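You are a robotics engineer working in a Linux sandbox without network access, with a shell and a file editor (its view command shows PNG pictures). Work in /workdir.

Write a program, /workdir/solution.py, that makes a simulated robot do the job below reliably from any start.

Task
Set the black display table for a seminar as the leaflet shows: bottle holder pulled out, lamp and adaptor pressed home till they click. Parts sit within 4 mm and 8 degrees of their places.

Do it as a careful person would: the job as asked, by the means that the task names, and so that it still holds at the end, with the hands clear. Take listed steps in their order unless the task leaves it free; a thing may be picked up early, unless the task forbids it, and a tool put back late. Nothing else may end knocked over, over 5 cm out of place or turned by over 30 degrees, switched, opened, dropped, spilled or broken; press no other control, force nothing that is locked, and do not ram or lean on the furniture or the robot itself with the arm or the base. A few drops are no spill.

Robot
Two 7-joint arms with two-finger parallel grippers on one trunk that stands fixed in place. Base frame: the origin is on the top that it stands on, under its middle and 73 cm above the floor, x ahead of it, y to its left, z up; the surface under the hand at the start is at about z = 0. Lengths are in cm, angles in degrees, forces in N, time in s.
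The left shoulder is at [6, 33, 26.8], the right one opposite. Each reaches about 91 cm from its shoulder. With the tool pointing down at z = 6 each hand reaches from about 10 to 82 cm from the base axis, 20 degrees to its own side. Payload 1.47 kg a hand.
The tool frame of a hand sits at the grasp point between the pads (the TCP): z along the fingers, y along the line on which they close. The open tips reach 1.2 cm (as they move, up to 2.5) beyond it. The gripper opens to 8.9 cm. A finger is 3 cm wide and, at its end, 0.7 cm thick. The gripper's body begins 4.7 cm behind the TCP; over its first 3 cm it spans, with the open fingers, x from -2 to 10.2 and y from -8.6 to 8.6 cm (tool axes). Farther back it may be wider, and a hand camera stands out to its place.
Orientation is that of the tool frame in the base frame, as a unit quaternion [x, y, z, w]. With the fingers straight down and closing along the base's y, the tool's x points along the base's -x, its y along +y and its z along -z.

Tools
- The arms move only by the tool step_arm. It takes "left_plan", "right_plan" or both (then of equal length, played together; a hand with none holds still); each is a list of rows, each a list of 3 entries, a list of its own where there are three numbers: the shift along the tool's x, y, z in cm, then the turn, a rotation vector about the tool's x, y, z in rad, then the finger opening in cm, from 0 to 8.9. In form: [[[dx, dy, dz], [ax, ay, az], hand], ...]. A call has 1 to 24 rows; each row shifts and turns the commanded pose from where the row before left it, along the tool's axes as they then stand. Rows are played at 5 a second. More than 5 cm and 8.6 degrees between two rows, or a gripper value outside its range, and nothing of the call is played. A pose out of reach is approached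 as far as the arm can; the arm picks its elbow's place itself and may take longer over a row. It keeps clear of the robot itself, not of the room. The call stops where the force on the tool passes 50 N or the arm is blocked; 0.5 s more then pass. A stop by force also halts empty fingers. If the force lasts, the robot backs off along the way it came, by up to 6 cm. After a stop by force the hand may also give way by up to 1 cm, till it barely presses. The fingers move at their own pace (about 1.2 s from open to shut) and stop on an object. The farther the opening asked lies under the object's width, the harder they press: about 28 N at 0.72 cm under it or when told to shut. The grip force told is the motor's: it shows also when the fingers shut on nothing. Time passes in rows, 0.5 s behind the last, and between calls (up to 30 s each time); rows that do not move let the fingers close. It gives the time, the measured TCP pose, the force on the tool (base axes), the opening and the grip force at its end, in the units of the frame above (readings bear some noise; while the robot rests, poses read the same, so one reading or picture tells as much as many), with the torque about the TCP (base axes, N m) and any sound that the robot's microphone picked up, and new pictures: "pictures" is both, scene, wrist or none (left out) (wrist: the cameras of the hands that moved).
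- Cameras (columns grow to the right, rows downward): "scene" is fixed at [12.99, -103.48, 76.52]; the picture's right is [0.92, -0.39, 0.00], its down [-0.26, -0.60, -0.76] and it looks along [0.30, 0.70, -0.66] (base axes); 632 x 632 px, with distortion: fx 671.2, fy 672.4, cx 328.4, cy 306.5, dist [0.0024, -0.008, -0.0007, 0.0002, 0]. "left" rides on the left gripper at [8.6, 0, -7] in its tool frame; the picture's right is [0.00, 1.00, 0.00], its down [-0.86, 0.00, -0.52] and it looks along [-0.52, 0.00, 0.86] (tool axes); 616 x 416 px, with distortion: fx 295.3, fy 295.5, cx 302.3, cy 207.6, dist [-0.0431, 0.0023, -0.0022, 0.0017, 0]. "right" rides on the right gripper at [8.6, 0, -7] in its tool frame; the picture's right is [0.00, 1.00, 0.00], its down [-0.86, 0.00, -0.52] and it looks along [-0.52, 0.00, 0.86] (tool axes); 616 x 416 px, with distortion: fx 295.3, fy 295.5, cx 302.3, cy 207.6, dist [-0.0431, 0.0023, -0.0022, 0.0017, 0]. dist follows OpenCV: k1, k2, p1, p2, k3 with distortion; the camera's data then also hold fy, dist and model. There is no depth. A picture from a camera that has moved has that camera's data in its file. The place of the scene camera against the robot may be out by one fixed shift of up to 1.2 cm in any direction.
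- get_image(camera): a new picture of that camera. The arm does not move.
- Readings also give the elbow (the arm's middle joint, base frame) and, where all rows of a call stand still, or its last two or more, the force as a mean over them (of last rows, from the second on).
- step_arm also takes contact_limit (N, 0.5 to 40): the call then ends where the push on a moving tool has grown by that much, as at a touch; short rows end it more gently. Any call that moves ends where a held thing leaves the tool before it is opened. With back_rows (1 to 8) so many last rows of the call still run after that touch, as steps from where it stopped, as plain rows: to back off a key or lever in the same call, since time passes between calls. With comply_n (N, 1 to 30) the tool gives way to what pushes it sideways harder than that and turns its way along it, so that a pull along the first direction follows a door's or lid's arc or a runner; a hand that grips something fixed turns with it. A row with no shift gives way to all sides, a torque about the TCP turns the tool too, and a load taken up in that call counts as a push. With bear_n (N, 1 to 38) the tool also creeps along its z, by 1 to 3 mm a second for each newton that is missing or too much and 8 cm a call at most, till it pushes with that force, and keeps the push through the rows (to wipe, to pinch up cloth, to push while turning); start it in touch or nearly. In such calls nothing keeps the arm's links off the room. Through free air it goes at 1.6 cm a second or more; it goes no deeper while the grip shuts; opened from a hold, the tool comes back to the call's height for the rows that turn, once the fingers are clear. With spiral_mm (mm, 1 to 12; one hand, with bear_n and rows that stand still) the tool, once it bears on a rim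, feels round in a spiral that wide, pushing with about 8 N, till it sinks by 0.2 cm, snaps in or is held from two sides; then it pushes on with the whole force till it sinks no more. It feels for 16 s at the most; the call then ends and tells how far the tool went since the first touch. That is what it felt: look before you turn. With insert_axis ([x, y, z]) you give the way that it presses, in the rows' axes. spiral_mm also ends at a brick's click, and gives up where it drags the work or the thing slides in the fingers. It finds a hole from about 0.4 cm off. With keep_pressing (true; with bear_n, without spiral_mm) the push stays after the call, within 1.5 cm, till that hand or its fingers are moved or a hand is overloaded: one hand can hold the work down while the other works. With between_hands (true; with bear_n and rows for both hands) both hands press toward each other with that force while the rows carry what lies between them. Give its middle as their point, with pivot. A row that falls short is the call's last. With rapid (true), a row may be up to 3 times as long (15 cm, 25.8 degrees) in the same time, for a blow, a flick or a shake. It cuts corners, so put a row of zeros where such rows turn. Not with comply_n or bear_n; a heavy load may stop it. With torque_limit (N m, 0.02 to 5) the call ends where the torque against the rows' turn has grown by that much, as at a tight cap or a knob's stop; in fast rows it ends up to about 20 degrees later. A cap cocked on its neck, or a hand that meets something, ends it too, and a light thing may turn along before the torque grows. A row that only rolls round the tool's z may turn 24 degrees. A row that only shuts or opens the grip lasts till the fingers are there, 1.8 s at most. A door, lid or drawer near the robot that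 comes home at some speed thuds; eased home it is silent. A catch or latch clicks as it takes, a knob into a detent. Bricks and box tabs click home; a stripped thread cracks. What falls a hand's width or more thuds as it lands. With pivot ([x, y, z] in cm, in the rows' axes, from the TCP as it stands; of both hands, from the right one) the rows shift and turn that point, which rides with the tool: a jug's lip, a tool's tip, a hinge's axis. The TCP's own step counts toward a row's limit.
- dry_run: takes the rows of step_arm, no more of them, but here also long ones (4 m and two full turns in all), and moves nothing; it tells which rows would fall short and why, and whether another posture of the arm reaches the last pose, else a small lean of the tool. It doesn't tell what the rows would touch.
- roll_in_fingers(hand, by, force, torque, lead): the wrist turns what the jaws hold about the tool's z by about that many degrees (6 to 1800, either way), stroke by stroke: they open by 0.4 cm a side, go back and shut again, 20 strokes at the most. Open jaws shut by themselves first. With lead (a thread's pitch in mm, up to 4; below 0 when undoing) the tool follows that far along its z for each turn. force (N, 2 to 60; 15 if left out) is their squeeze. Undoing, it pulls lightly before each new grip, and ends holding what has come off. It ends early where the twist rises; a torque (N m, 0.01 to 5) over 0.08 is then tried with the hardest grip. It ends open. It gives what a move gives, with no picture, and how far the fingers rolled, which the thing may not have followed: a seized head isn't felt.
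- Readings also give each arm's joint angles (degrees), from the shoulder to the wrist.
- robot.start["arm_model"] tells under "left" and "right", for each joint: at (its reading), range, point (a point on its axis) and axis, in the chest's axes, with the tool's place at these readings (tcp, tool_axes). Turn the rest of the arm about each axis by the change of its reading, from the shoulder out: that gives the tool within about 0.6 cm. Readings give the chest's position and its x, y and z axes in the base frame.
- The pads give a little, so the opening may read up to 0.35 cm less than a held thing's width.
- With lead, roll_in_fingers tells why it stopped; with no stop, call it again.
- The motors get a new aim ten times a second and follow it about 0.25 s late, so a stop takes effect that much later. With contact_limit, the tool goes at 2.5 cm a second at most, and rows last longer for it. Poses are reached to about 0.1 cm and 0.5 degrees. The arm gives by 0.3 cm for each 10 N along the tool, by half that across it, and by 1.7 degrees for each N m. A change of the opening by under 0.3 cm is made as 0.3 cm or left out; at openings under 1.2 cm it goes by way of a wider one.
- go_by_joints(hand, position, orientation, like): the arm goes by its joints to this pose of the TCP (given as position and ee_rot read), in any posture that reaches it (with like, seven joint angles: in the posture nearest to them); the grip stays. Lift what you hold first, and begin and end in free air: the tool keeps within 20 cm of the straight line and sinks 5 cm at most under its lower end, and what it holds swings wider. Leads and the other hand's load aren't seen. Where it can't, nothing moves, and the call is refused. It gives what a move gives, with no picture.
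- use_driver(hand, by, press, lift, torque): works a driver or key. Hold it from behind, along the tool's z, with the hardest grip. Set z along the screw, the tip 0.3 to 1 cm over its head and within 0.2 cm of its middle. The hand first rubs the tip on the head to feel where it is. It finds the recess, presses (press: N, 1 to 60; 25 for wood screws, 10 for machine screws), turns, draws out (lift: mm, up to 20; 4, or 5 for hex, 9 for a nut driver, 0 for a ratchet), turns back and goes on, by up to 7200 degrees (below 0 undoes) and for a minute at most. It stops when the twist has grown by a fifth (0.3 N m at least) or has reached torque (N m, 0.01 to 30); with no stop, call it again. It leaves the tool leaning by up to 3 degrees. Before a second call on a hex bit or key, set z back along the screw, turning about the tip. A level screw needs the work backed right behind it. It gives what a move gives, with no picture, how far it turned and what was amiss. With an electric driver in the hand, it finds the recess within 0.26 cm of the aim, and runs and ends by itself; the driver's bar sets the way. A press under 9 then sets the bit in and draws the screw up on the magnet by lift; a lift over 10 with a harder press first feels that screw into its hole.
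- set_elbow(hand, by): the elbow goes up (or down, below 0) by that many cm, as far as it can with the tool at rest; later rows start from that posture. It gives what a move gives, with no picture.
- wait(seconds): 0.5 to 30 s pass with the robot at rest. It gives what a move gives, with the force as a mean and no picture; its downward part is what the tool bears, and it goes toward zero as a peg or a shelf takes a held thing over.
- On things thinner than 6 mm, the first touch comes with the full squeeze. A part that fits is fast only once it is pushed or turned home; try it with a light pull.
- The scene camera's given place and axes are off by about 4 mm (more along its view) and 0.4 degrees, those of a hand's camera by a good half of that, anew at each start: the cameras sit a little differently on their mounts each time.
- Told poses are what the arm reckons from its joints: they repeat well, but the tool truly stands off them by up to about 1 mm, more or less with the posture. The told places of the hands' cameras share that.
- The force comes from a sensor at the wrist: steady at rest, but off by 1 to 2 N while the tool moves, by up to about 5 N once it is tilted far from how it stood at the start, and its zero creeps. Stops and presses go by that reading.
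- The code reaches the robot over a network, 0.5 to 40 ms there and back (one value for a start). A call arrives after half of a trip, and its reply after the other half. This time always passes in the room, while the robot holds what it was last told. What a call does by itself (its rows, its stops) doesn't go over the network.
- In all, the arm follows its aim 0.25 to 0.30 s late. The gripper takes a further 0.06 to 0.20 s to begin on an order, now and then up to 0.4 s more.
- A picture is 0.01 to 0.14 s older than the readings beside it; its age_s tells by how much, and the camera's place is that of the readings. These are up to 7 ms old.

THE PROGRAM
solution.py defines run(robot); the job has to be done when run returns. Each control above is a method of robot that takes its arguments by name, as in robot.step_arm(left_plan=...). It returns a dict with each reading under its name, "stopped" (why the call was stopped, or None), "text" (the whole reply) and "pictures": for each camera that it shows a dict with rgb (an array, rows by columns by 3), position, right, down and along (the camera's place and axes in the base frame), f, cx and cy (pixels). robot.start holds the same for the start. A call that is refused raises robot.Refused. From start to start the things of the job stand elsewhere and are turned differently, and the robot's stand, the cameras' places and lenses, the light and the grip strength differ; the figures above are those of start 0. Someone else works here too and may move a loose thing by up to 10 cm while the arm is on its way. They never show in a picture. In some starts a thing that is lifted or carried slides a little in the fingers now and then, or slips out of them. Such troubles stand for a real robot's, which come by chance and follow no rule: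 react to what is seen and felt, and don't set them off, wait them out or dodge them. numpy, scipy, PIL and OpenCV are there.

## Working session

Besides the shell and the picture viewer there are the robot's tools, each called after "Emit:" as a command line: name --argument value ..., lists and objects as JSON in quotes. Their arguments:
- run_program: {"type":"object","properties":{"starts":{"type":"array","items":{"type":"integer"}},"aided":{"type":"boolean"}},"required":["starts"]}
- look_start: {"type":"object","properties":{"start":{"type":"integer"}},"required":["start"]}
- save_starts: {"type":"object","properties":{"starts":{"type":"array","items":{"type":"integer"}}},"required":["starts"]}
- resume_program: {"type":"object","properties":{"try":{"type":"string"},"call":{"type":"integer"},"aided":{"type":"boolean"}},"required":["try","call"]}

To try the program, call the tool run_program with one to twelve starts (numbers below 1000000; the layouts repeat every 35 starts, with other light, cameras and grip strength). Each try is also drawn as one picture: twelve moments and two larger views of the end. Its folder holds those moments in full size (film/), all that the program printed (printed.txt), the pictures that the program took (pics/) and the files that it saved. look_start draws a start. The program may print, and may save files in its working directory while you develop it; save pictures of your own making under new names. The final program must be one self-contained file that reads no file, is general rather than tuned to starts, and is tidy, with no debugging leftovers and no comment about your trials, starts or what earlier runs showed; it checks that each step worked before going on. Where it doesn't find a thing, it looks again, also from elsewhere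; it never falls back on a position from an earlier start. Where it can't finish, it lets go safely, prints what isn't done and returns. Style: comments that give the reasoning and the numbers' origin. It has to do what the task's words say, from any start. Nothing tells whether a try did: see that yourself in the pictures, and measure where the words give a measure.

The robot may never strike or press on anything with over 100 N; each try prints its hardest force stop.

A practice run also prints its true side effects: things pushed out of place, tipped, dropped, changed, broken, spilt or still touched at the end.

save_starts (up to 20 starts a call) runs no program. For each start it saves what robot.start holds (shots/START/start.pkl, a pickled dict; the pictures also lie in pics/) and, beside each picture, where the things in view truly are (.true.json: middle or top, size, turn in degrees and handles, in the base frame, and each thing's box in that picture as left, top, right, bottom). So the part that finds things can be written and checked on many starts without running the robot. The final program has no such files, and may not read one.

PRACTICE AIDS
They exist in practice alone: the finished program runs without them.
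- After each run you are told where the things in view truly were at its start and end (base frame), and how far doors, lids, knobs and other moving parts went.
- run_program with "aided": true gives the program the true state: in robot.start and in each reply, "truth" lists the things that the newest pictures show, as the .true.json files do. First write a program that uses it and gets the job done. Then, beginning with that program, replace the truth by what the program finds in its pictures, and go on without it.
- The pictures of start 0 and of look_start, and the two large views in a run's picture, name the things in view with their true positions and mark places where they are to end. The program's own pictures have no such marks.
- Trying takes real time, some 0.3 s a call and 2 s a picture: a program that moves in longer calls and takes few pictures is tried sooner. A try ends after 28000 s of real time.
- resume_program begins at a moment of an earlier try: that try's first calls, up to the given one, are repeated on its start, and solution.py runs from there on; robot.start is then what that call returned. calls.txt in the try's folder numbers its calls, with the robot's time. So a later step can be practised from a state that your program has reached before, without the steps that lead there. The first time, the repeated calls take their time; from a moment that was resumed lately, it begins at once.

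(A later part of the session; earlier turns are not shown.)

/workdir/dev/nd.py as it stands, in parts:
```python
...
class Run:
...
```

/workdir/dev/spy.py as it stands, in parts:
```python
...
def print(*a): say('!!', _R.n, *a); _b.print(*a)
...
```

```bash
cd /workdir && cat src/70_sight.py src/80_job.py
```

```text
# ---------------------------------------------------------------------------
# Looking
# ---------------------------------------------------------------------------

# A look at a point from distance cm, the tool turned by yaw. At a pitch of 15 degrees
# the camera looks down steeply, at -10 from 41 degrees off the vertical.
View = collections.namedtuple("View", "hands point yaw distance pitch", defaults=[15])

# Each hand looks over its side of the table and of the worktop, from four directions.
TOUR = [View(["right"], (6, -28, 6), -70, 40), View(["right"], (3, -14, 6), 180, 36),
        View(["right"], (2, -10, 6), 70, 36), View(["right"], (-8, -15, 6), 0, 38),
        View(["left"], (12, 30, 6), 70, 40), View(["left"], (3, 10, 6), 180, 36),
        View(["left"], (3, 8, 6), -70, 36), View(["left"], (-6, 22, 6), 10, 38)]
REACH = Box((-32, -49, 0), (32, 49, 0))   # where this job's things can be, in the table's frame
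STANDS = ("marker board", "device block", "adaptor rest")
LYING = (turn("x", 90), turn("y", 90))
SEEN, PLAIN = 0.4, 0.55   # support from which a fit counts, and from which no better one is sought


class Sight:
    """Keeps the scene's poses true to what the hands' cameras show."""

    def __init__(self, scene):
        self.scene, self.parts, self.table = scene, scene.parts, scene.table

    def boxes(self, *without):
        """All that may hide a thing from a camera."""
        boxes = [box for part in self.parts.values() if part not in without for box in part.placed()]
        return boxes + [box.placed(arm.pose @ arm.hold) for arm in self.scene.arms
                        if arm.held and arm.held not in without for box in arm.held.boxes]

    def take(self, views, frame=np.eye(4)):
        """The pictures from those of the views that an arm can get to, or near."""
        shots = []
        for view in views:
            obstacles = self.scene.obstacles()
            arms = sorted((arm for arm in self.scene.arms if arm.hand in view.hands), key=lambda arm: arm.is_parked)
            for aside, arm in itertools.product((0, 20, -20, 40, -40), arms):
                turned = turn("z", view.yaw + aside) @ DOWN @ turn("y", view.pitch)
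                found = arm.posture([viewpoint(turned, carry(frame, view.point), view.distance)], obstacles, arm.outline())
                if found:
                    self.scene.go(arm, found[0])
                    shots.append(arm.look())
                    break
        return shots

    # -- The first look round -----------------------------------------------

    def survey(self):
        shots = self.find_table()
        shots += self.take(TOUR, self.table.pose)
        self.table.pose = calibrate(self.table.shape, self.table.pose, shots, self.boxes(self.table))
        self.balance(shots)
        leaflet, holder = self.parts["leaflet"], self.parts["bottle holder"]
        leaflet.pose = fit(leaflet.shape, leaflet.pose, shots, [], spread(0.3, 0.5, yaw=1)).pose
        holder.pose = self.table.pose @ at(0, HOLDER_Y)
        # Tall things first, as they hide the low ones.
        names = ("tablet", "phone", "bottle", "first marker", "second marker", "lamp post",
                 "pen block", "lamp head", "adaptor")
        missing = [self.parts[name] for name in names if not self.locate(self.parts[name], shots)]
        self.locate(self.parts["adaptor rest"], shots)
        self.search(missing, shots=shots)

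    def find_table(self):
        """Find the table and the leaflet on it from high up, clear of whatever stands there."""
        def best_fit(part, poses, spreads):
            fits = [fit(part.shape, pose, shots, [], spreads, leaps=3) for pose in poses]
            return max((found for found in fits if found.support > SEEN and found.count > 40),
                       key=lambda found: found.support, default=None)

        leaflet, shots = self.parts["leaflet"], []
        for wide in (22, 8, 36):
            shots += self.take([View(["left"], (26, wide, 6), 0, 50, 18), View(["right"], (26, -wide, 6), 0, 50, 18)])
            seen = sightings(self.table.shape.faces, range(-15, 16, 3), Box((0, -75, 0), (60, 55, 0)), 0, shots, [])
            table = best_fit(self.table, [pose for pose, _ in seen], spread(0.8, 0.8, yaw=1.5))
            # The leaflet stands somewhere behind the socket.
            sheet = table and best_fit(leaflet, [table.pose @ at(x, y) for x in (16, 19, 22) for y in range(-9, 10, 3)],
                                       spread(1, 1.5, yaw=5))
            if sheet:
                self.table.pose, leaflet.pose = table.pose, sheet.pose
                return shots
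        raise Trouble("the table with its leaflet is not to be seen")

    def balance(self, shots):
        """Take each camera's colour cast out by the white socket plate."""
        plate = carry(self.table.pose @ at(*SOCKET), [(x, y, TOP + 0.3) for x in (-3.2, 3.2) for y in range(-3, 4)])
        boxes = self.boxes(self.table)
        for arm in self.scene.arms:
            whites = [colour for shot in shots if shot.camera is arm.camera
                      for colour in pick(shot.smooth, shot.project(plate))[shot.sees(plate, boxes)]]
            if whites:
                arm.camera.gain = 200 / np.median(whites, axis=0)

    # -- Finding a part wherever it is ---------------------------------------

    def candidates(self, part, turned, floor, shots):
        """Fits of the part, turned so and resting at that height, where nothing else stands."""
        upright = turned[2, 2] > 0.5
        faces = part.shape.faces if upright else [part.shape.face_lying(turned)]
        level = floor - min(carry(turned, box_corners(box.low, box.high))[:, 2].min() for box in part.boxes)
        # The outline is tried in turns that move its ends by 0.6 cm.
        step = np.degrees(0.6 / length(faces[0].corners[:, :2]).max())
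        yaws = np.arange(0, min(180, 360 / len(part.alike)) if upright else 360, step)
        boxes = self.boxes(part)
        others = Obstacles(self.boxes(part, *(self.parts[name] for name in STANDS)))
        for pose, merit in sightings(faces, yaws, REACH.placed(self.table.pose), level, shots, boxes):
            found = fit(part.shape, pose @ turned, shots, boxes, spread(0.5, 0.5, yaw=step / 2))
            free = part.name in STANDS or others.clearances(moved_spheres(found.pose, part.spheres)).min() > -0.4
            if found.support > SEEN and found.count > 100 and merit > 0.25 and free:
                yield found.support * merit * (1 if upright else 0.8), found

    def locate(self, part, shots):
        """Find the part in these pictures: standing if so it can be, else lying."""
        part.pose, fits = None, []
        stances = [(np.eye(4), floor) for floor in part.floors]
        for turned, floor in stances + list(itertools.product(LYING, (0, TOP))) * bool(part.grips):
            fits += self.candidates(part, turned, floor, shots)
            best = max(fits, key=lambda both: both[0], default=(0, None))[1]
            if best and best.support > PLAIN:
                break
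        part.pose = best and best.pose
        part.shots = shots
        return best is not None

    def search(self, parts, near=None, shots=()):
        """Look for the parts from more and more sides: round the point near, then all over."""
        shots = list(shots)
        for part in parts:
            part.pose = None
        rounds = [TOUR[:4], TOUR[4:]]
        rounds += [[view._replace(yaw=view.yaw + 50, pitch=5) for view in views] for views in rounds]
        if near is not None:
            x, y, _ = carry(inverse(self.table.pose), near)
            rounds.insert(0, [View(HANDS, (x, y, 4), yaw, 36) for yaw in (0, 120, 240)])
        for views in rounds:
            if parts:
                shots += self.take(views, self.table.pose)
                parts = [part for part in parts if not self.locate(part, shots)]
        if parts:
            raise Trouble(f"the {parts[0].name} is not to be seen")
        self.place_stands()
        for part in self.parts.values():
            if part.tell and part.shots:
                self.tell_ends(part)

    def tell_ends(self, part):
        """Settle which way round the part is, with looks from its sides if need be."""
        x, y, z = place_of(part.pose)
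        views = [View(HANDS, (x, y, z), yaw_of(part.pose) + yaw, 36, pitch) for pitch in (-5, -15) for yaw in (90, -90)]
        evidence = sum(part.tell(part.pose, shot, self.boxes(part)) for shot in part.shots)
        while abs(evidence) < 0.7 and views:
            evidence += sum(part.tell(part.pose, shot, self.boxes(part)) for shot in self.take([views.pop(0)]))
        part.pose, part.shots = part.pose @ turn("z", 180 * (evidence < 0)), []

    def place_stands(self):
        """The two wooden stands are placed by what stands in them, while all of that does."""
        def standing(*names):
            parts = [self.parts[name] for name in names]
            if all(part.pose is not None and abs(part.pose[2, 3] + part.boxes[0].low[2] - STAND) < 0.3 for part in parts):
                return [place_of(part.pose) for part in parts]
            return None

        if places := standing("tablet", "phone"):
            self.parts["device block"].pose = flat(*np.mean(places, axis=0)[:2], yaw_of(self.parts["tablet"].pose), 1.5)
        if places := standing("first marker", "second marker", "lamp post"):
            # The markers stand in a row, 4.7 cm from the board's middle, and the post across from them.
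            one, two, post = places
            row = flat(*(one + two)[:2] / 2, np.degrees(np.arctan2(*(two - one)[1::-1])), 1.8)
            self.parts["marker board"].pose = row @ at(0, 4.7 * np.sign(carry(inverse(row), post)[1]))

    # -- Close looks --------------------------------------------------------

    def check(self, part, arm):
        """Refit a resting part from where the hand is. Gives whether it is there."""
        found = fit(part.shape, part.pose, [arm.look()], self.boxes(part), spread(0.25, 0.25, yaw=3))
        if found.support > SEEN and found.count > 15:
            part.pose = found.pose
            return True
        return False

    def in_hand(self, arm, shot, resting=False):
        """Refit the held part. The pads keep it centred between them; it slides downward."""
        pose = arm.pose @ arm.hold
        frame = flat(*place_of(arm.pose)[:2], yaw_of(arm.pose @ turn("z", 90)) - 90, arm.pose[2, 3])
        spreads = spread(0.15, 0.02, 0.02, pitch=0.3) if resting else spread(0.05, 0.02, 0.8, pitch=1)
        found = fit(arm.held.shape, pose, [shot], self.boxes(arm.held), spreads, frame, leaps=2)
        if found.support > SEEN and found.count > 15:
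            arm.hold = inverse(arm.pose) @ found.pose
        return found

    def aim(self, arm, seat):
        """Refit the held part, and give how far the seat lies from where it is thought to be:
        the hand stands up to 1 mm off its reading, and its camera with it."""
        shot = arm.look()
        self.in_hand(arm, shot)
        guide = self.table if seat.base.name == "lamp post" else seat.base
        place = place_of(seat.pose)
        found = fit(guide.shape, guide.pose, [shot], self.boxes(guide), spread(0.1, 0.1, yaw=0.1), at(*place))
        if found.support > SEEN and found.count > 15:
            return carry(found.pose @ inverse(guide.pose), place) - place
        return np.zeros(3)
# ---------------------------------------------------------------------------
# The job
# ---------------------------------------------------------------------------

TOUCH = 3.0    # N: a little over the 2 N by which the force reading is off while the tool moves
PUSH = 35.0    # N: push fits take 24 N at the most, and the robot stops at 50 N
TIGHT = 4.0    # a Plan that costs more than this is worth a look for a better one
TRIES = 5


class Job:
    def __init__(self, robot):
        self.rig = Rig(robot)
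        self.scene = Scene(self.rig)
        self.sight = Sight(self.scene)
        self.holder = self.scene.parts["bottle holder"]
        self.origin = None   # the Seat from which the held part was taken
        self.lost = None     # a part that is to be sought, and near what point

    def lose(self, part, point, why):
        self.lost, part.pose = (part, point), None
        raise Trouble(f"the {part.name} {why}")

    # -- Taking a part ------------------------------------------------------

    def take(self, seat, rough=False):
        """Pick up the seat's part, and give the arm that holds it."""
        part = seat.part
        for _ in range(TRIES):
            plan = self.scene.plan(seat, rough)
            if plan is None:
                raise Trouble(f"no hand gets at the {part.name}")
            if self.close_in(plan, part):
                self.clamp(plan.arm, part, plan.grip)
                self.lift(plan.arm)
                return plan.arm
        raise Trouble(f"the {part.name} was elsewhere each time the hand came")

    def close_in(self, plan, part):
        """Bring the fingers just over the part, looking from above and again from there.
        If it is a little off the place that the plan was made for, give False."""
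        arm, grip, planned = plan.arm, plan.grip, part.pose
        arm.grip(grip.width + SPARE)
        self.scene.go(arm, plan.joints)
        above = arm.pose
        top = max(carry(box.pose, box_corners(box.low, box.high))[:, 2].max() for box in part.placed())
        tips = moved_spheres(planned @ grip.tool, arm.outline())[:FINGER_SPHERES, 2].min()
        for _ in range(2):
            seen = self.sight.check(part, arm)
            distance, angle = part.offset(planned)
            if not seen or distance > 0.6 or angle > 8:
                arm.slide(above)
                if not seen:
                    self.lose(part, place_of(planned), "is no longer where it was")
                return False
            arm.slide(raised(part.pose @ grip.tool, top + 1.2 - tips), pace=1)
        return True

    def clamp(self, arm, part, grip):
        over = arm.pose
        if arm.slide(part.pose @ grip.tool, pace=0.4, contact_limit=TOUCH + 1):
            arm.slide(raised(over, 5), pace=1)
            self.lose(part, place_of(part.pose), "was in the way of the fingers")
        arm.grip(0)
        if abs(arm.opening - grip.width) > 0.45:
            felt = arm.opening
            arm.grip(grip.width + SPARE)
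            arm.slide(over, raised(over, 5), pace=1)
            self.lose(part, place_of(part.pose), f"was not gripped: the fingers shut to {felt:.1f} cm")
        # The pads turn and centre the part between them; along them it stays where it was seen.
        x, _, z = place_of(inverse(arm.pose) @ part.pose) - place_of(inverse(grip.tool))
        arm.held, arm.hold, arm.width = part, at(x, 0, z) @ inverse(grip.tool), arm.opening

    def lift(self, arm):
        part = arm.held
        shift = self.scene.way_out(part)
        self.origin = Seat(part, self.scene.table, inverse(self.scene.table.pose) @ at(*shift) @ part.pose,
                           2.4 if STAND in part.floors else 0.0)
        self.sight.in_hand(arm, arm.look(), resting=True)
        part.pose, out = None, at(*shift) @ raised(arm.pose, 0.3)
        arm.slide(out, raised(out, VIEW_RISE), pace=1)
        self.still_held(arm)

    def still_held(self, arm):
        if arm.opening < arm.width - 0.4:
            part, arm.held = arm.held, None
            self.lose(part, place_of(arm.pose @ arm.hold), "slipped out of the fingers")

    # -- Putting it in its place --------------------------------------------

    def put(self, arm, seat):
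        found = self.scene.way_to_leave(arm, seat, arm.hold, arm.width, self.scene.beside(seat))
        if found is None:
            raise Trouble(f"the {arm.hand} hand does not get the {seat.part.name} to its place")
        way, alike = found
        self.scene.go(arm, way.joints)
        above = arm.pose
        for _ in range(3):
            if self.insert(arm, seat, alike):
                self.release(arm, seat)
                return
            arm.slide(raised(arm.pose, above[2, 3] - arm.pose[2, 3]), pace=0.5)
        raise Trouble(f"the {seat.part.name} did not go home")

    def insert(self, arm, seat, alike):
        """One go at bringing the held part home. Gives whether it got there."""
        def lower(rise, pace, force):
            arm.slide(at(*shift) @ raised(seat.pose, rise) @ alike @ inverse(arm.hold), pace=pace, contact_limit=force)
            self.still_held(arm)

        def short():
            return (arm.pose @ arm.hold)[2, 3] - seat.pose[2, 3]

        self.still_held(arm)
        for rise in (1.0, 0.4):
            shift = self.sight.aim(arm, seat)
            lower(seat.depth + rise, 0.4, TOUCH + 1)
        free, clicks = arm.force, self.rig.clicks
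        lower(-0.5, 0.25, TOUCH)
        if short() > 0.3:
            # It may be home all the same, having slid down in the fingers.
            self.sight.in_hand(arm, arm.look())
        if short() > 0.3:
            lower(-0.5, 0.2, 2 * TOUCH)
        if seat.depth and short() > seat.depth - 0.6:
            arm.stand(2, bear_n=8, spiral_mm=5, insert_axis=(-arm.pose[2, :3]).tolist())
        if seat.clicks and short() < seat.depth - 0.25:
            self.press(arm, free, clicks)
        home = self.rig.clicks > clicks if seat.clicks else short() < 0.3
        self.ease(arm, free)
        return home

    def press(self, arm, free, clicks):
        """Push straight down, 6 N harder each time, till it clicks and bears 20 N."""
        for _ in range(20):
            if (arm.force - free)[2] > (20 if self.rig.clicks > clicks else PUSH):
                break
            arm.slide(raised(arm.pose, -6 / STIFFNESS))

    @staticmethod
    def ease(arm, free):
        """Take the push off, so that the hand does not lunge when the fingers open."""
        for _ in range(3):
            push = (arm.force - free)[2]
            if push > 2:
                arm.slide(raised(arm.pose, (push - 1) / STIFFNESS), pace=0.3)

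    def release(self, arm, seat):
        part, arm.held = arm.held, None
        part.pose = at(*(place_of(arm.pose @ arm.hold) - place_of(seat.pose)) * [1, 1, 0]) @ seat.rest
        (_, opening), *onward = seat.parting(arm.pose, arm.width)
        arm.grip(opening)
        for number, (pose, opening) in enumerate(onward, 1):
            arm.slide(pose, pace=1.5 if number == len(onward) else 0.3, opening=opening)
        if not self.sight.check(part, arm):
            self.lose(part, place_of(seat.pose), "did not stay where it was put")

    # -- The steps ----------------------------------------------------------

    def make_room(self, planner):
        """The planner's plan. If the tall bottle spoils that, it is put aside first."""
        plan, bottle = planner(), self.scene.seats["bottle"]
        if plan is None or plan.cost > TIGHT:
            without = planner(ignoring=[bottle.part])
            if without and (plan is None or without.cost < plan.cost - 2) and (stop := self.scene.detour(bottle)):
                self.put(self.take(stop[1]), stop[1])
                plan = planner()
        return plan

    def install(self, seat):
        plan = self.make_room(functools.partial(self.scene.plan, seat))
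        if plan is None or plan.cost > 2 * TIGHT:
            stop = self.scene.detour(seat)
            if stop and (plan is None or stop[0] < plan.cost - 2):
                self.put(self.take(stop[1], rough=True), stop[1])
        self.put(self.take(seat), seat)

    def pull_holder(self):
        holder, table = self.holder, self.scene.table
        plan = self.make_room(self.scene.plan_pull)
        if plan is None:
            raise Trouble("no hand gets at the bottle holder's knob")
        arm = plan.arm
        arm.grip(plan.grip.width + SPARE)
        self.scene.go(arm, plan.joints)
        self.sight.check(holder, arm)
        arm.slide(raised(holder.pose @ plan.grip.tool, 3), pace=1)
        self.clamp(arm, holder, plan.grip)
        arm.held, free = None, arm.force
        arm.slide(table.pose @ at(-HOLDER_TRAVEL - 0.5, HOLDER_Y) @ inverse(arm.hold), pace=0.4, contact_limit=12)
        out = min(HOLDER_TRAVEL, -carry(inverse(table.pose), place_of(arm.pose @ arm.hold))[0])
        holder.pose = table.pose @ at(-out, HOLDER_Y)
        arm.slide(at(*(arm.force - free) / (2 * STIFFNESS)) @ arm.pose, pace=0.3)
        arm.grip(plan.grip.width + SPARE)
        arm.slide(raised(arm.pose, VIEW_RISE), pace=1.5)
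        self.sight.check(holder, arm)

    def start(self):
        """Draw both hands up and back, as one may begin close to the leaflet, and look round."""
        for arm in self.scene.arms:
            x, _, z = place_of(arm.pose)
            arm.slide(at(min(30 - x, 0), 0, max(38 - z, 0)) @ arm.pose, pace=3)
        self.sight.survey()

    def recover(self):
        """After a trouble: put back what is held, and find what is lost."""
        for arm in self.scene.arms:
            if arm.held:
                self.still_held(arm)
                self.put(arm, self.origin)
        if self.lost:
            self.sight.search([self.lost[0]], self.lost[1])
            self.lost = None

    def attempt(self, step):
        for _ in range(TRIES):
            try:
                self.recover()
                step()
                return True
            except Trouble as trouble:
                print(f"Trouble: {trouble}")
        return False

    def run(self):
        steps = [("look round", self.start)]
        for name, seat in self.scene.seats.items():
            if seat.base is self.holder:
                steps.append(("pull the bottle holder out", self.pull_holder))
            steps.append((f"put the {name} in its place", functools.partial(self.install, seat)))
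        while steps and self.attempt(steps[0][1]):
            steps.pop(0)
        for arm in self.scene.arms:
            arm.park(self.scene.obstacles())
        for name, _ in steps:
            print(f"Not done: {name}")


def run(robot):
    Job(robot).run()
```

```bash
cd /workdir && for f in build.py rec.py spy.py nd.py ov.py refine.py log.sh t9.py ds.py show.py plantest.py stub.py calls.py mont.py; do echo "### $f"; cat dev/$f; done; ls runs runs/* | head -80
```

```text
### build.py
import glob,sys
def source(dev=(), skip=()):
    return '\n\n'.join(open(f).read() for f in sorted(glob.glob('/workdir/src/*.py')) if not any(s in f for s in skip)) + ''.join('\n\n'+open('/workdir/dev/'+d).read() for d in dev)
def load(dev=()):
    import types
    m=types.ModuleType('sol'); src=source(dev); open('/tmp/sol_built.py','w').write(src)
    exec(compile(src,'/tmp/sol_built.py','exec'),m.__dict__); sys.modules['sol']=m; return m
if __name__=='__main__':
    open('/workdir/solution.py','w').write(source(sys.argv[1:]))
### rec.py
# ---- development only: recorder
import pickle as _pickle, builtins as _b, time as _time
_log = None
def say(*a):
    global _log
    _log = _log or open('log.txt', 'w')
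    _b.print(*[np.round(x, 2).tolist() if isinstance(x, np.ndarray) else (round(float(x), 2) if isinstance(x, (float, np.floating)) else x) for x in a], file=_log, flush=True)
class Recorder:
    def __init__(s, robot):
        s.r = robot; s.Refused = robot.Refused; s.start = robot.start; s.f = open('calls.pkl', 'wb'); s.n = 0; s.truth = {}; s.all = []; s.last = []
        s.keep('start', {}, robot.start)
    def keep(s, name, a, r):
        d = dict(r)
        d['pictures'] = {c: {**p, 'rgb': cv2.imencode('.png', p['rgb'], [cv2.IMWRITE_PNG_COMPRESSION, 1])[1]} for c, p in (r.get('pictures') or {}).items()}
        _pickle.dump((name, a, d), s.f); s.f.flush()
        if r.get('truth') and r.get('pictures'): s.last = r['truth']; s.all += r['truth']
        for t in r.get('truth') or []: s.truth[t['name']] = t
    def __getattr__(s, name):
        def f(**a):
            try: r = getattr(s.r, name)(**a)
            except s.Refused as e:
                _pickle.dump((name, a, str(e)), s.f); say('   REFUSED', name, str(e)); raise
            s.n += 1; s.keep(name, a, r)
            extra = [l for l in r['text'].split('\n') if not l.startswith(('clock', 'left_', 'right_', 'chest', 'left joints', 'right joints', 'pictures', 'taken'))]
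            extra = [l.replace('the force on the tool changed by as much as was asked; the commanded pose now lies on the row\'s line, as far along as the tool got', 'TOUCH') for l in extra]
            if extra: say('   #', s.n, name, r.get('clock'), ' | '.join(extra)[:420])
            return r
        return f
def tpose(t):
    return flat(t['centre'][0], t['centre'][1], t['yaw'], t['centre'][2])
### spy.py
# ---- development only: logging against the truth (never fed back into the program)
import traceback as _tb
NAMES = {'pen block':'pen block','adaptor':'mains adaptor','lamp post':'lamp post','lamp head':'lamp head','bottle':'small bottle','tablet':'display tablet','phone':'phone',
  'first marker':'board marker','second marker':'board marker','adaptor rest':'adaptor rest'}
_R = None; _fits = []
def _err(name, pose, frame=None):
    ts = [t for t in _R.last if t['name'] == NAMES.get(name)] or [t for t in _R.all[::-1] if t['name'] == NAMES.get(name)][:2 if 'marker' in name else 1]
    if not ts or pose is None: return ''
    t = min(ts, key=lambda t: length(np.array(t['centre']) - place_of(pose)))
    d = place_of(pose) - t['centre']
    if frame is not None: d = d @ frame[:3, :3]
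    dy = (yaw_of(pose) - t['yaw'] + 45) % 90 - 45 if name not in ('bottle', 'first marker', 'second marker') else 0
    return 'err %s yaw %.1f tilt %s' % (np.round(d, 2).tolist(), dy, t['tilt'])
def _wrap(cls, name, after=None, before=None):
    f = getattr(cls, name) if cls else globals()[name]
    def g(*a, **k):
        if before: before(*a, **k)
        r = f(*a, **k)
        if after: after(r, *a, **k)
        return r
    setattr(cls, name, g) if cls else globals().__setitem__(name, g)
_notes = []
def _note(kind, part, arm, **k):
    _notes.append(dict(kind=kind, part=part.name, n=_R.n, hand=arm.hand, held=arm.held and arm.held.name, hold=None if arm.hold is None else arm.hold.copy(),
        poses={n: None if p.pose is None else p.pose.copy() for n, p in _job.scene.parts.items()}, cams={a.hand: (a.camera.error, a.camera.gain) for a in _job.scene.arms}, **k))
_wrap(None, 'fit', lambda r, *a, **k: _fits.append(r))
_sup = lambda i=-1: '%.2f/%d' % _fits[i][1:]
_wrap(Sight, 'check', lambda r, s, part, arm: say(' ', _R.n, 'check', part.name, r, _sup(), _err(part.name, part.pose) or place_of(inverse(s.table.pose) @ part.pose)), lambda s, part, arm: _note('check', part, arm))
_wrap(Sight, 'in_hand', lambda r, s, arm, shot, resting=False: say(' ', _R.n, 'rest' if resting else 'hand', _sup(), 'moved', place_of(arm.hold) - place_of(_notes[-1]['hold']), 'ang', gap(arm.hold, _notes[-1]['hold'])[1], _err(arm.held.name, arm.pose @ arm.hold, arm.pose)), lambda s, arm, shot, resting=False: _note('rest' if resting else 'hand', arm.held, arm))
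_wrap(Sight, 'aim', lambda r, s, arm, seat: say('      shift', r, _sup()))
_wrap(Sight, 'locate', lambda r, s, part, shots: say(' ', _R.n, 'locate', part.name, len(shots), r and (np.round(place_of(inverse(s.table.pose) @ part.pose), 1).tolist(), 'up %.1f' % part.pose[2, 2]), _err(part.name, part.pose)))
_wrap(Sight, 'tell_ends', lambda r, s, part: say(' ', _R.n, 'ends', part.name, yaw_of(part.pose), _R.truth.get(NAMES[part.name], {}).get('yaw')))
_wrap(Job, 'install', None, lambda s, seat: say('==', seat.part.name, _R.n, s.rig.reading.get('clock'), 'cpu', _time.process_time()))
_wrap(Job, 'pull_holder', None, lambda s: say('== pull', _R.n))
_wrap(Job, 'close_in', None, lambda s, plan, part: say('  plan', part.name, plan.arm.hand, plan.cost, 'width', plan.grip.width, 'tilt', np.degrees(np.arccos(-(part.pose @ plan.grip.tool)[2, 2]))))
_wrap(Job, 'insert', lambda r, s, arm, seat, alike: say(' ', _R.n, 'insert', r, 'off', place_of(arm.pose @ arm.hold) - place_of(seat.pose)))
_wrap(Arm, 'play', lambda r, arm, rows, **o: 'spiral_mm' in o and say('      SPIRAL', place_of(arm.pose)))
def print(*a): say('!!', _R.n, *a); _b.print(*a)
def run(robot):
    global _R, _job
    _R = Recorder(robot); _job = Job(_R)
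    try: _job.run()
    except Exception: say(_tb.format_exc()); raise
    finally: _pickle.dump(_notes, open('notes.pkl', 'wb')); say('END', _job.rig.reading.get('clock'), 'cpu', _time.process_time())
### nd.py
import sys,time; sys.path.insert(0,'/workdir/dev')
import build,numpy as np,glob,json,pickle,cv2; from calls import *
from mont import mont
np.set_printoptions(precision=2,suppress=True,linewidth=170)
S=build.load(['rec.py'])
NAMES = {'pen block':'pen block','adaptor':'mains adaptor','lamp post':'lamp post','lamp head':'lamp head','bottle':'small bottle','tablet':'display tablet','phone':'phone',
  'first marker':'board marker','second marker':'board marker','adaptor rest':'adaptor rest'}
class Fake:
    class Refused(Exception): pass
    def __init__(s,start): s.start=start
class Run:
    def __init__(s,d):
        s.d=d=d if d.startswith('/') else glob.glob('/workdir/runs/'+d)[0]; s.C=numbered(d); s.notes=pickle.load(open(d+'/notes.pkl','rb'))
        s.rig=S.Rig(Fake(s.C[0][2])); s.sc=S.Scene(s.rig); s.si=S.Sight(s.sc); s.pics=[n for n,c in enumerate(s.C) if c[0]=='get_image']
        if s.notes: s.cams(s.notes[0])
    def cams(s,note):
        for h,(e,g) in note['cams'].items(): s.rig.arms[h].camera.error=e; s.rig.arms[h].camera.gain=g
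    def shot(s,n):
        c=s.C[n]; s.rig.reading.update(c[2]); arm=s.rig.arms[c[1]['camera']]
        t=S.Shot(pic(c),arm.camera,arm.pose,arm.opening,arm.surroundings()); t.n=n; t.truth=c[2].get('truth') or []; return t
    def restore(s,note):
        """scene as before the note; gives part, arm, shot"""
        s.cams(note)
        for n,p in note['poses'].items(): s.sc.parts[n].pose=p
        for a in s.sc.arms: a.held=None
        arm=s.rig.arms[note['hand']]; arm.held=note['held'] and s.sc.parts[note['held']]; arm.hold=note['hold']
        n=min(k for k in s.pics if k>=note['n']+(note['kind']=='check'))
        return s.sc.parts[note['part']],arm,s.shot(n)
    def true(s,shot,part,near):
        ts=[t for t in shot.truth if t['name']==NAMES.get(part.name)]
        if not ts: return None
        t=min(ts,key=lambda t:S.length(np.array(t['centre'])-S.place_of(near))); P=near.copy(); P[:3,3]=t['centre']; return P
def overlay(shot,items,boxes=(),crop=None,scale=2,gamma=.7):
    im=cv2.resize((255*(shot.raw[...,::-1]/255.)**gamma).astype(np.uint8),None,fx=scale,fy=scale,interpolation=cv2.INTER_CUBIC)
    for shape,pose,col in items:
        l=shot.lines(shape,pose,boxes)
        if len(l):
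            for p in shot.project(S.carry(pose,l.points)): cv2.circle(im,tuple(np.round((p+.5)*scale-.5).astype(int)),1,col,-1)
    if crop is not None:
        c,r=crop; x,y=np.round(shot.project(np.array(c,float))*scale).astype(int); r=int(r*scale)
        im=cv2.copyMakeBorder(im,r,r,r,r,0); x=int(np.clip(x,0,616*scale)); y=int(np.clip(y,0,416*scale)); im=im[y:y+2*r,x:x+2*r].copy()
    cv2.putText(im,str(shot.n),(3,15),0,.5,(0,0,255),1)
    return im
### ov.py
from nd import *
# ov.py cols radius scale run:n,n,n ...   (model at the true pose)
ims=[]
for a in sys.argv[4:]:
  R=Run(a.split(':')[0]); want=list(map(int,a.split(':')[1].split(',')))
  for note in R.notes:
    if not any(0<=w-note['n']<=2*(note['kind']=='check') for w in want): continue
    part,arm,shot=R.restore(note)
    if shot.n not in want: continue
    P=arm.pose@arm.hold if arm.held is part else part.pose; T=R.true(shot,part,P)
    Q=P if T is None or S.gap(P,T)[0]>2 else T; l=shot.lines(part.shape,Q,R.si.boxes(part))
    px=shot.project(S.carry(Q,l.points)) if len(l) else None
    c=S.carry(Q,l.points)[np.argmin(S.length(px-(px.min(0)+px.max(0))/2))] if len(l) else S.place_of(Q)
    r=int(sys.argv[2]); sc=float(sys.argv[3]); im=overlay(shot,[(part.shape,Q,(0,0,255))],R.si.boxes(part),None,sc)
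    m=(px.min(0)+px.max(0))/2 if len(l) else np.array([308,208]); r2=int(r*sc); x,y=(m*sc).astype(int)
    im=cv2.copyMakeBorder(im,r2,r2,r2,r2,0)[y:y+2*r2,x+r2//3:x+2*r2-r2//3].copy(); cv2.putText(im,str(shot.n),(3,15),0,.5,(0,0,255),1); ims.append(im)
mont(ims,'/workdir/v/a.png',int(sys.argv[1]))
### refine.py
from nd import *
from scipy.optimize import minimize
P,M,Sh=S.Piece,S.Mark,S.Shape
def samples(names,runs,survey=True):
    out=[]
    for d in runs:
        R=Run(d)
        for k,note in enumerate(R.notes):
            if k==0 and survey:
                R.restore(note)
                for part in [R.sc.parts[n] for n in names]:
                    for n in R.pics[:10]:
                        sh=R.shot(n); T=part.pose is not None and R.true(sh,part,part.pose)
                        if T is not None and T is not False and part.pose[2,2]>.9 and len(sh.lines(part.shape,T,R.si.boxes(part)))>25: out.append((sh,T,R.si.boxes(part),.4))
            if note['part'] not in names: continue
            part,arm,shot=R.restore(note); Q=arm.pose@arm.hold if arm.held is part else part.pose
            ts=[t for t in shot.truth if t['name']==NAMES[part.name]]
            if not ts: continue
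            t=min(ts,key=lambda t:S.length(np.array(t['centre'])-S.place_of(Q)))
            if t['tilt']>0 or S.length(np.array(t['centre'])-S.place_of(Q))>2: continue
            out.append((shot,S.tpose(t),R.si.boxes(part),1))
    return out
def score(shape,data,shift=np.eye(4)):
    tot=n=0
    for shot,T,bx,w in data:
        for tr in S.traces(shape,T@shift,[shot],bx):
            off,wt=S.nearest_edges(tr,.25); sg=np.maximum(.8,.06*S.length(tr.slopes))
            tot+=w*(wt*np.exp(-.5*(off/sg)**2)*S.paint_inside(tr)).mean(); n+=w
    return tot/n
MODELS={
 'bottle':(['bottle'],lambda r,lo,hi,b: Sh([P.rod([(r,lo),(r,hi-b),(r-b,hi)],'teal')]),[1.53,6.8,8.3,.1]),
 'adaptor':(['adaptor'],lambda a,b,lo,hi,r: Sh([P.box((-a,-b,lo),(a,b,hi),'blue',r)]),[2.18,1.48,-1.2,2.95,.45]),
 'port':(['adaptor'],lambda a,b,z: Sh(marks=[M(S.oblong(0,0,z,a,b),'dark')],spacing=.15),[.9,.3,2.95]),
 'block':(['pen block'],lambda a,b,hi,r,h,hx: Sh([P.box((-a,-b,-2.2),(a,b,hi),'green',r)],[M(S.ring(h,hi,x),'dark') for x in (-hx,hx)]),[3,1.6,2.2,.1,.78,1.6]),
 'marker':(['first marker','second marker'],lambda r1,r2,hi,b,r3,lo,mid: Sh([P.rod([(r1,mid),(r2,hi-b),(r2-b,hi)],'purple'),P.rod([(r3,lo),(r3,mid)],'white')]),[.7,.62,5.9,.1,.7,-5.9,2.1]),
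 'post':(['lamp post'],lambda a,lo,hi: Sh([P.box((-a,-a,lo),(a,a,hi),None,.05)],[M(S.oblong(0,0,hi,2*a,2*a))]),[.6,-8.5,8.5]),
 'head':(['lamp head'],lambda a,b,hi,r,lo: Sh([P.box((-a,-b,lo),(a,b,hi),'white',r),P.box((4.3,-1.3,-1),(6.9,1.3,.1),'white'),P.box((-6.5,-1.1,-1),(2.7,1.1,.1))]),[6.9,1.3,1,.15,.1]),
 'tablet':(['tablet'],lambda a,y0,y1,hi,r,ry: Sh([P.box((-a,y0,-6.9),(a,y1,hi),None,(r,ry,r))],spacing=.5),[10.65,-.5,.3,6.9,.9,.3]),
 'phone':(['phone'],lambda a,y0,y1,hi,r,ry: Sh([P.box((-a,y0,-7),(a,y1,hi),None,(r,ry,r))]),[3.4,-.4,.4,7,.9,.3]),
}
if __name__=='__main__':
  runs=sorted(d for g in sys.argv[2].split(',') for d in glob.glob('/workdir/runs/'+g))
  for key in sys.argv[1].split(','):
    names,f,x=MODELS[key]; data=samples(names,runs); x=np.array(x,float); best=s0=score(f(*x),data)
    for step in (.15,.08,.04,.02):
        for _ in range(2):
            for i in range(len(x)):
                for sg in (1,-1):
                    y=x.copy(); y[i]+=sg*step
                    try: v=score(f(*y),data)
                    except Exception: continue
                    if v>best: best,x=v,y; break
    print(key,len(data),'%.2f -> %.2f'%(s0,best),x,flush=True)
### log.sh
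#!/bin/bash
grep -v "TOUCH" $1/log.txt | cut -c1-${2:-150} | sed 's/step_arm//; s/stopped in row/row/; s/contact_limit/cl/; s/ hand)/)/; s/, /,/g; s/ tilt 0$//'
### t9.py
from ds import *
for d in SURVEYS[int(sys.argv[1])::2]:
    rig,sc,shots=load(d); T=truth_scene(rig,shots); si=S.Sight(sc); feed=[shots[:2],shots[2:]]; extra=[]
    si.take=lambda views,frame=None: list(feed.pop(0)) if feed else (extra.append(views) or [])
    log=[]; cand=si.candidates
    def spy(part,turned,floor,sh):
        r=list(cand(part,turned,floor,sh)); log.append('%s@%g:%s'%(part.name[-5:],floor,','.join('%.2f*%.2f'%(m/f.support,f.support) for m,f in r[:3] if f is r[0][1] or S.gap(f.pose,r[0][1].pose)[0]>5.5))); return r
    te=si.tell_ends
    def spy2(part): log.append('%s tell %s'%(part.name[-4:],np.array([v for s in part.shots if (v:=part.tell(part.pose,s,si.boxes(part)))]))); te(part)
    si.tell_ends=spy2; si.candidates=spy; t0=time.time()
    si.survey()
    if S.gap(sc.parts['first marker'].pose,T.parts['first marker'].pose)[0]>3: a,b=T.parts['first marker'],T.parts['second marker']; a.pose,b.pose=b.pose,a.pose
    print(d[-11:],'%.0fs'%(time.time()-t0),'extra',len(extra),' '.join('%s %.2f/%.0f'%(n[-5:],*(p.offset(T.parts[n].pose) if p.pose is not None else (99,99))) for n,p in sc.parts.items()))
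    print('     ',' '.join(log),flush=True)
### ds.py
import sys,time; sys.path.insert(0,'/workdir/dev')
import build,numpy as np,glob,json,pickle,cv2; from calls import *
from mont import mont
np.set_printoptions(precision=2,suppress=True,linewidth=170)
S=build.load(['rec.py','stub.py'])
class Fake:
    def __init__(s,start): s.start=start
SURVEYS=sorted(glob.glob('/workdir/runs/009_*')+glob.glob('/workdir/runs/010_*'))
def load(d):
    """rig, scene (empty), shots (with .n .hand .truth), all truth"""
    C=numbered(d); rig=S.Rig(Fake(C[0][2])); sc=S.Scene(rig); shots=[]
    for n,c in enumerate(C):
        rig.reading.update(c[2])
        if c[0]=='get_image' and c[1]['camera']!='scene':
            arm=rig.arms[c[1]['camera']]
            s=S.Shot(pic(c),arm.camera,arm.pose,arm.opening,arm.surroundings()); s.n=n; s.hand=arm.hand; s.truth=c[2].get('truth') or []; s.opening=arm.opening; shots.append(s)
    return rig,sc,shots
def truth_scene(rig,shots):
    t=S.Scene(rig); S.load_truth(t,[x for s in shots for x in s.truth]); return t
def overlay(shot,items,boxes=(),crop=None,scale=2,gamma=.8):
    im=cv2.resize((255*(shot.raw[...,::-1]/255.)**gamma).astype(np.uint8),None,fx=scale,fy=scale,interpolation=cv2.INTER_CUBIC)
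    for shape,pose,col in items:
        l=shot.lines(shape,pose,boxes)
        if len(l):
            for p in shot.project(S.carry(pose,l.points)): cv2.circle(im,tuple(np.round((p+.5)*scale-.5).astype(int)),1,col,-1)
    if crop is not None:
        c,r=crop; x,y=np.round(shot.project(np.array(c,float))*scale).astype(int); r=r*scale
        im=cv2.copyMakeBorder(im,r,r,r,r,0); x=int(np.clip(x,0,616*scale)); y=int(np.clip(y,0,416*scale)); im=im[y:y+2*r,x:x+2*r].copy()
    cv2.putText(im,str(shot.n),(3,15),0,.5,(0,0,255),1)
    return im
def calibrated(d):
    """like load, with cameras calibrated and balanced on the true table"""
    rig,sc,shots=load(d); T=truth_scene(rig,shots); tb=T.table
    first=shots[:10] if '/009_' in d or '/010_' in d else shots
    boxes=T.parts['leaflet'].placed()
    tb.pose=S.calibrate(tb.shape,tb.pose,first,boxes)
    g=S.carry(tb.pose,[(S.SOCKET[0]+x,S.SOCKET[1]+y,7) for x in (-3.2,3.2) for y in np.linspace(-3,3,5)])
    for a in rig.arms.values():
        w=[S.pick(s.smooth,s.project(g[v])) for s in shots if s.camera is a.camera and (v:=s.sees(g,boxes)).any()]
        if w: a.camera.gain=200/np.median(np.vstack(w),0)
    return rig,T,shots
### show.py
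import sys; sys.path.insert(0,'/workdir/dev')
from calls import *; from mont import mont
# show.py run out cols scale call...
C=numbered(sys.argv[1]); ims=[]
for a in sys.argv[5:]:
    im=bgr(C[int(a)]); im=(255*(im/255.)**.8).astype(np.uint8); cv2.putText(im,a,(3,15),0,.5,(0,0,255),1); ims.append(im)
mont(ims,'/workdir/v/'+sys.argv[2],int(sys.argv[3]),float(sys.argv[4]))
### plantest.py
import sys,time; sys.path.insert(0,'/workdir/dev')
import build,numpy as np,glob,json,pickle; from calls import *
S=build.load(['rec.py','stub.py'])
class Fake:
    def __init__(s,start): s.start=start
def truths(i):
    th=[t for c in ('scene','left','right') for t in json.load(open(f'/workdir/shots/{i}/pics/000_{c}.true.json'))['things']]
    for d in glob.glob('/workdir/runs/0[01]*_start*'):
        if int(d.split('start')[1])%35==i and d.split('/')[-1][:3] in ('009','010','014'): th+=[t for c in numbered(d) for t in c[2].get('truth') or []]
    return th
def scene(i):
    rig=S.Rig(Fake(pickle.load(open(f'/workdir/shots/{i}/start.pkl','rb')))); sc=S.Scene(rig); S.load_truth(sc,truths(i)); return sc
if __name__=='__main__':
  for i in map(int,sys.argv[1:]):
    try: sc=scene(i)
    except Exception as e: print(i,'incomplete',e); continue
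    out=[]; t0=time.time()
    for name,seat in sc.seats.items():
        if name=='bottle':
            p=sc.plan_pull()
            if not p: q=sc.plan_pull([sc.parts['bottle']]); out.append('pull:NONE[%s, detour %s]'%(q and round(q.cost,1), (d:=sc.detour(seat)) and round(d[0],1)))
            else: out.append('pull:%s%.1f'%(p.arm.hand[0],p.cost))
            sc.parts['bottle holder'].pose=sc.parts['bottle holder'].pose@S.at(-8.6)
        if seat.part.pose is None: out.append(name+'?'); seat.part.pose=seat.rest; continue
        p=sc.plan(seat)
        if p: out.append('%s:%s%.1f'%(name.split()[0][:4]+name.split()[-1][0],p.arm.hand[0],p.cost))
        else: out.append(name+':NONE')
        if not p or p.cost>5:
            q=sc.plan(seat,ignoring=[sc.parts['bottle']]); dt=sc.detour(seat)
            out[-1]+='[nobottle %s, detour %s]'%(q and round(q.cost,1), dt and round(dt[0],1))
        seat.part.pose=seat.rest
    print(i,np.round(sc.table.pose[:2,3],1),' '.join(out),'%.0fs'%(time.time()-t0),flush=True)
### stub.py
TRUE_NAMES = {'pen block':'pen block','adaptor':'mains adaptor','lamp post':'lamp post','lamp head':'lamp head','bottle':'small bottle','tablet':'display tablet','phone':'phone',
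  'first marker':'board marker','second marker':'board marker','marker board':'marker board','device block':'device block','adaptor rest':'adaptor rest'}
def true_of(R, part, near=None):
    ts = [t for t in R.last if t['name'] == TRUE_NAMES[part.name]]
    if not ts: return None
    if near is None: near = place_of(part.pose)
    return min(ts, key=lambda t: length(np.array(t['centre']) - near))
def load_truth(sc, things):
    by = {}
    for t in things:
        if t['name'] == 'board marker':
            m = by.setdefault('markers', [])
            if all(length(np.array(t['centre']) - o['centre']) > 1 for o in m): m.append(t)
        else: by[t['name']] = t
    h = by['display table bottle holder']['centre']; P = sc.parts
    P['table'].pose = flat(h[0] - 5.8, h[1] - HOLDER_Y, 0); P['bottle holder'].pose = P['table'].pose @ at(0, HOLDER_Y)
    lf = by['leaflet']; P['leaflet'].pose = flat(lf['centre'][0], lf['centre'][1], lf['yaw'] + 90) @ at(-9.65)
    for k, v in TRUE_NAMES.items():
        if v in by: P[k].pose = tpose(by[v])
    for k, t in zip(('first marker', 'second marker'), by['markers']): P[k].pose = tpose(t)
class TrueSight:
    def __init__(s, scene): s.scene = scene; s.R = scene.arms[0].rig.robot
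    def tell(s, arm, what, part):
        arm.look()
        if part.name == 'bottle holder': say(what, s.R.truth['display table bottle holder']); return None
        t = true_of(s.R, part, place_of(arm.pose @ arm.hold) if arm.held else None)
        rel = None if t is None else carry(inverse(arm.pose), t['centre'])
        say(what, part.name, arm.hand, 'call', s.R.n, 'op', arm.opening, arm.read('grasp_force'), t and (t['centre'], t['yaw'], t['tilt']), 'off', (rel - place_of(arm.hold)) if arm.held and t else None)
        return t
    def check(s, part, arm):
        t = s.tell(arm, 'check', part)
        if t and t['tilt'] < 3:
            if gap(tpose(t), part.pose)[0] > 0.5: say('MOVED', place_of(part.pose))
            part.pose = tpose(t)
        return True
    def search(s, part): raise Trouble('lost')
    def in_hand(s, arm, resting): s.tell(arm, 'held', arm.held)
    def aim(s, arm, seat):
        t = s.tell(arm, 'aim', arm.held)
        if t:
            rel = carry(inverse(arm.pose), t['centre'])
            if length(rel - place_of(arm.hold)) > 0.18: say('SLID'); arm.hold[:3, 3] = rel
def spy(cls, name, after):
    f = getattr(cls, name)
    def g(*a, **k):
        r = f(*a, **k); after(r, *a, **k); return r
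    setattr(cls, name, g)
spy(Arm, 'play', lambda r, arm, rows, **o: o and say('     play', o, place_of(arm.pose), 'F', arm.force))
spy(Scene, 'go', lambda r, sc, arm, q: say('  go', arm.hand, place_of(arm.pose), np.round(np.degrees(arm.joints)), 'op', arm.opening))
### calls.py
import pickle,cv2,numpy as np,glob
def rundir(k):
    return sorted(glob.glob(f'/workdir/runs/{int(k):03d}_*'))[0] if str(k).isdigit() else k
def calls(k):
    out=[]
    with open(rundir(k)+'/calls.pkl','rb') as f:
        while True:
            try: out.append(pickle.load(f))
            except Exception: break
    return out
def numbered(k):
    return [c for c in calls(k) if not isinstance(c[2],str)]
def pic(c,cam=None):
    ps=c[2]['pictures']; p=dict(ps[cam or list(ps)[0]]); p['rgb']=cv2.imdecode(p['rgb'],1); return p
def bgr(c,cam=None): return pic(c,cam)['rgb'][...,::-1].copy()
### mont.py
import sys, cv2, numpy as np, pickle
def load(f):
    if f.endswith('.pkl'):
        return cv2.cvtColor(pickle.load(open(f,'rb'))['pic']['rgb'], cv2.COLOR_RGB2BGR)
    return cv2.imread(f)
def mont(files, out, cols=2, scale=1.0, rot=False):
    ims=[load(f) if isinstance(f,str) else f for f in files]
    if rot: ims=[i[::-1,::-1] for i in ims]
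    ims=[cv2.resize(i,None,fx=scale,fy=scale,interpolation=cv2.INTER_CUBIC if scale>1 else cv2.INTER_AREA) for i in ims]
    h=max(i.shape[0] for i in ims); w=max(i.shape[1] for i in ims)
    rows=-(-len(ims)//cols)
    M=np.zeros((rows*h,cols*w,3),np.uint8)
    for k,i in enumerate(ims):
        M[k//cols*h:k//cols*h+i.shape[0],k%cols*w:k%cols*w+i.shape[1]]=i
    cv2.imwrite(out,M)
if __name__=='__main__':
    a=sys.argv
    mont(a[5:],a[1],int(a[2]),float(a[3]),a[4]=='r')
runs:
002_start1
004_start1
005_start1
006_start1
007_start1
008_start1
009_start0
009_start8
010_start35
010_start36
010_start37
010_start38
010_start39
010_start40
010_start41
010_start42
010_start43
010_start44
010_start45
010_start46
011_start43
012_start43
013_start38
013_start43
014_start39
014_start43
015_start47
015_start61
015_start67

runs/002_start1:
pics

runs/004_start1:
calls.txt
film
film.png
p01.pkl
p02.pkl
p03.pkl
p04.pkl
p05.pkl
p06.pkl
p07.pkl
p08.pkl
p09.pkl
p10.pkl
p11.pkl
p12.pkl
pics
printed.txt
solution.py

runs/005_start1:
b0.pkl
calls.txt
d0.pkl
d1.pkl
d2.pkl
film
film.png
h0.pkl
h1.pkl
k0.pkl
m0.pkl
m1.pkl
m2.pkl
pics
printed.txt
s0.pkl
solution.py
t0.pkl
t1.pkl
t2.pkl
t3.pkl
t4.pkl
t5.pkl

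runs/006_start1:
```

```bash
cd /workdir/dev && export OMP_NUM_THREADS=1 OPENBLAS_NUM_THREADS=1 && python3 -c "
from nd import *
R=Run('015_start61')
for n in range(86,95): print(n,R.C[n][0],[k for k in R.C[n][2] if 'position' in k or k in ('clock',)], R.C[n][2].get('clock'))
print([(x['kind'],x['n']) for x in R.notes[:14]])
print(R.C[R.pics[12]][2]['text'])
"; cat /workdir/runs/015_start67/printed.txt; bash log.sh /workdir/runs/015_start67 | tail -32; df -h /workdir | tail -1
```

```text
86 get_image [] None
87 step_arm ['clock', 'left_position', 'right_position', 'chest position'] 154.8
88 step_arm ['clock', 'left_position', 'right_position', 'chest position'] 157.3
89 step_arm ['clock', 'left_position', 'right_position', 'chest position'] 158.7
90 wait ['clock', 'left_position', 'right_position', 'chest position'] 159.7
91 get_image [] None
92 step_arm ['clock', 'left_position', 'right_position', 'chest position'] 162.3
93 go_by_joints ['clock', 'left_position', 'right_position', 'chest position'] 164.0
94 go_by_joints ['clock', 'left_position', 'right_position', 'chest position'] 165.7
[('check', 52), ('check', 55), ('rest', 62), ('hand', 68), ('hand', 71), ('check', 75), ('check', 81), ('check', 84), ('rest', 91), ('hand', 97), ('hand', 100), ('check', 104), ('check', 108), ('check', 111)]
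taken
Trouble: no free way for the left arm
Trouble: no free way for the left arm
Trouble: no free way for the left arm
Trouble: no free way for the left arm
Trouble: no free way for the left arm
Not done: put the second marker in its place
Not done: put the adaptor in its place
Not done: put the lamp post in its place
Not done: put the lamp head in its place
Not done: pull the bottle holder out
Not done: put the bottle in its place
Not done: put the tablet in its place
Not done: put the phone in its place
  91 check first marker True 0.89/74 err [-0.13,-0.05,-0.0] yaw 0.0
  96 rest 0.80/70 moved [0.04,-0.02,-0.0] ang 0.11 err [0.18,0.04,-0.0] yaw 0.0
  102 hand 0.92/79 moved [-0.06,0.08,-0.06] ang 0.6 err [0.19,0.03,-0.08] yaw 0.0
      shift [-0.04,-0.1,-0.0] 1.00/71
  105 hand 0.91/84 moved [0.02,-0.02,0.01] ang 0.17 err [0.21,0.04,-0.07] yaw 0.0 tilt 1
      shift [-0.01,-0.13,-0.0] 1.00/61
  107 insert True off [-0.07,-0.18,0.09]
  111 check first marker True 0.86/66 err [-0.05,0.06,-0.05] yaw 0.0
== second marker 111 199.6 cpu 35.76
  plan second marker left 0.37 width 1.4 tilt 0.0
!! 115 Trouble: no free way for the left arm
== second marker 115 207.7 cpu 41.83
  plan second marker left 0.37 width 1.4 tilt 0.0
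!! 115 Trouble: no free way for the left arm
== second marker 115 207.7 cpu 47.78
  plan second marker left 0.37 width 1.4 tilt 0.0
!! 115 Trouble: no free way for the left arm
== second marker 115 207.7 cpu 53.62
  plan second marker left 0.37 width 1.4 tilt 0.0
!! 115 Trouble: no free way for the left arm
== second marker 115 207.7 cpu 59.64
  plan second marker left 0.37 width 1.4 tilt 0.0
!! 115 Trouble: no free way for the left arm
!! 115 Not done: put the second marker in its place
!! 115 Not done: put the adaptor in its place
!! 115 Not done: put the lamp post in its place
!! 115 Not done: put the lamp head in its place
!! 115 Not done: pull the bottle holder out
!! 115 Not done: put the bottle in its place
!! 115 Not done: put the tablet in its place
!! 115 Not done: put the phone in its place
END 207.7 cpu 65.29
/dev/vda        252G  2.2G   80G   3% /
```

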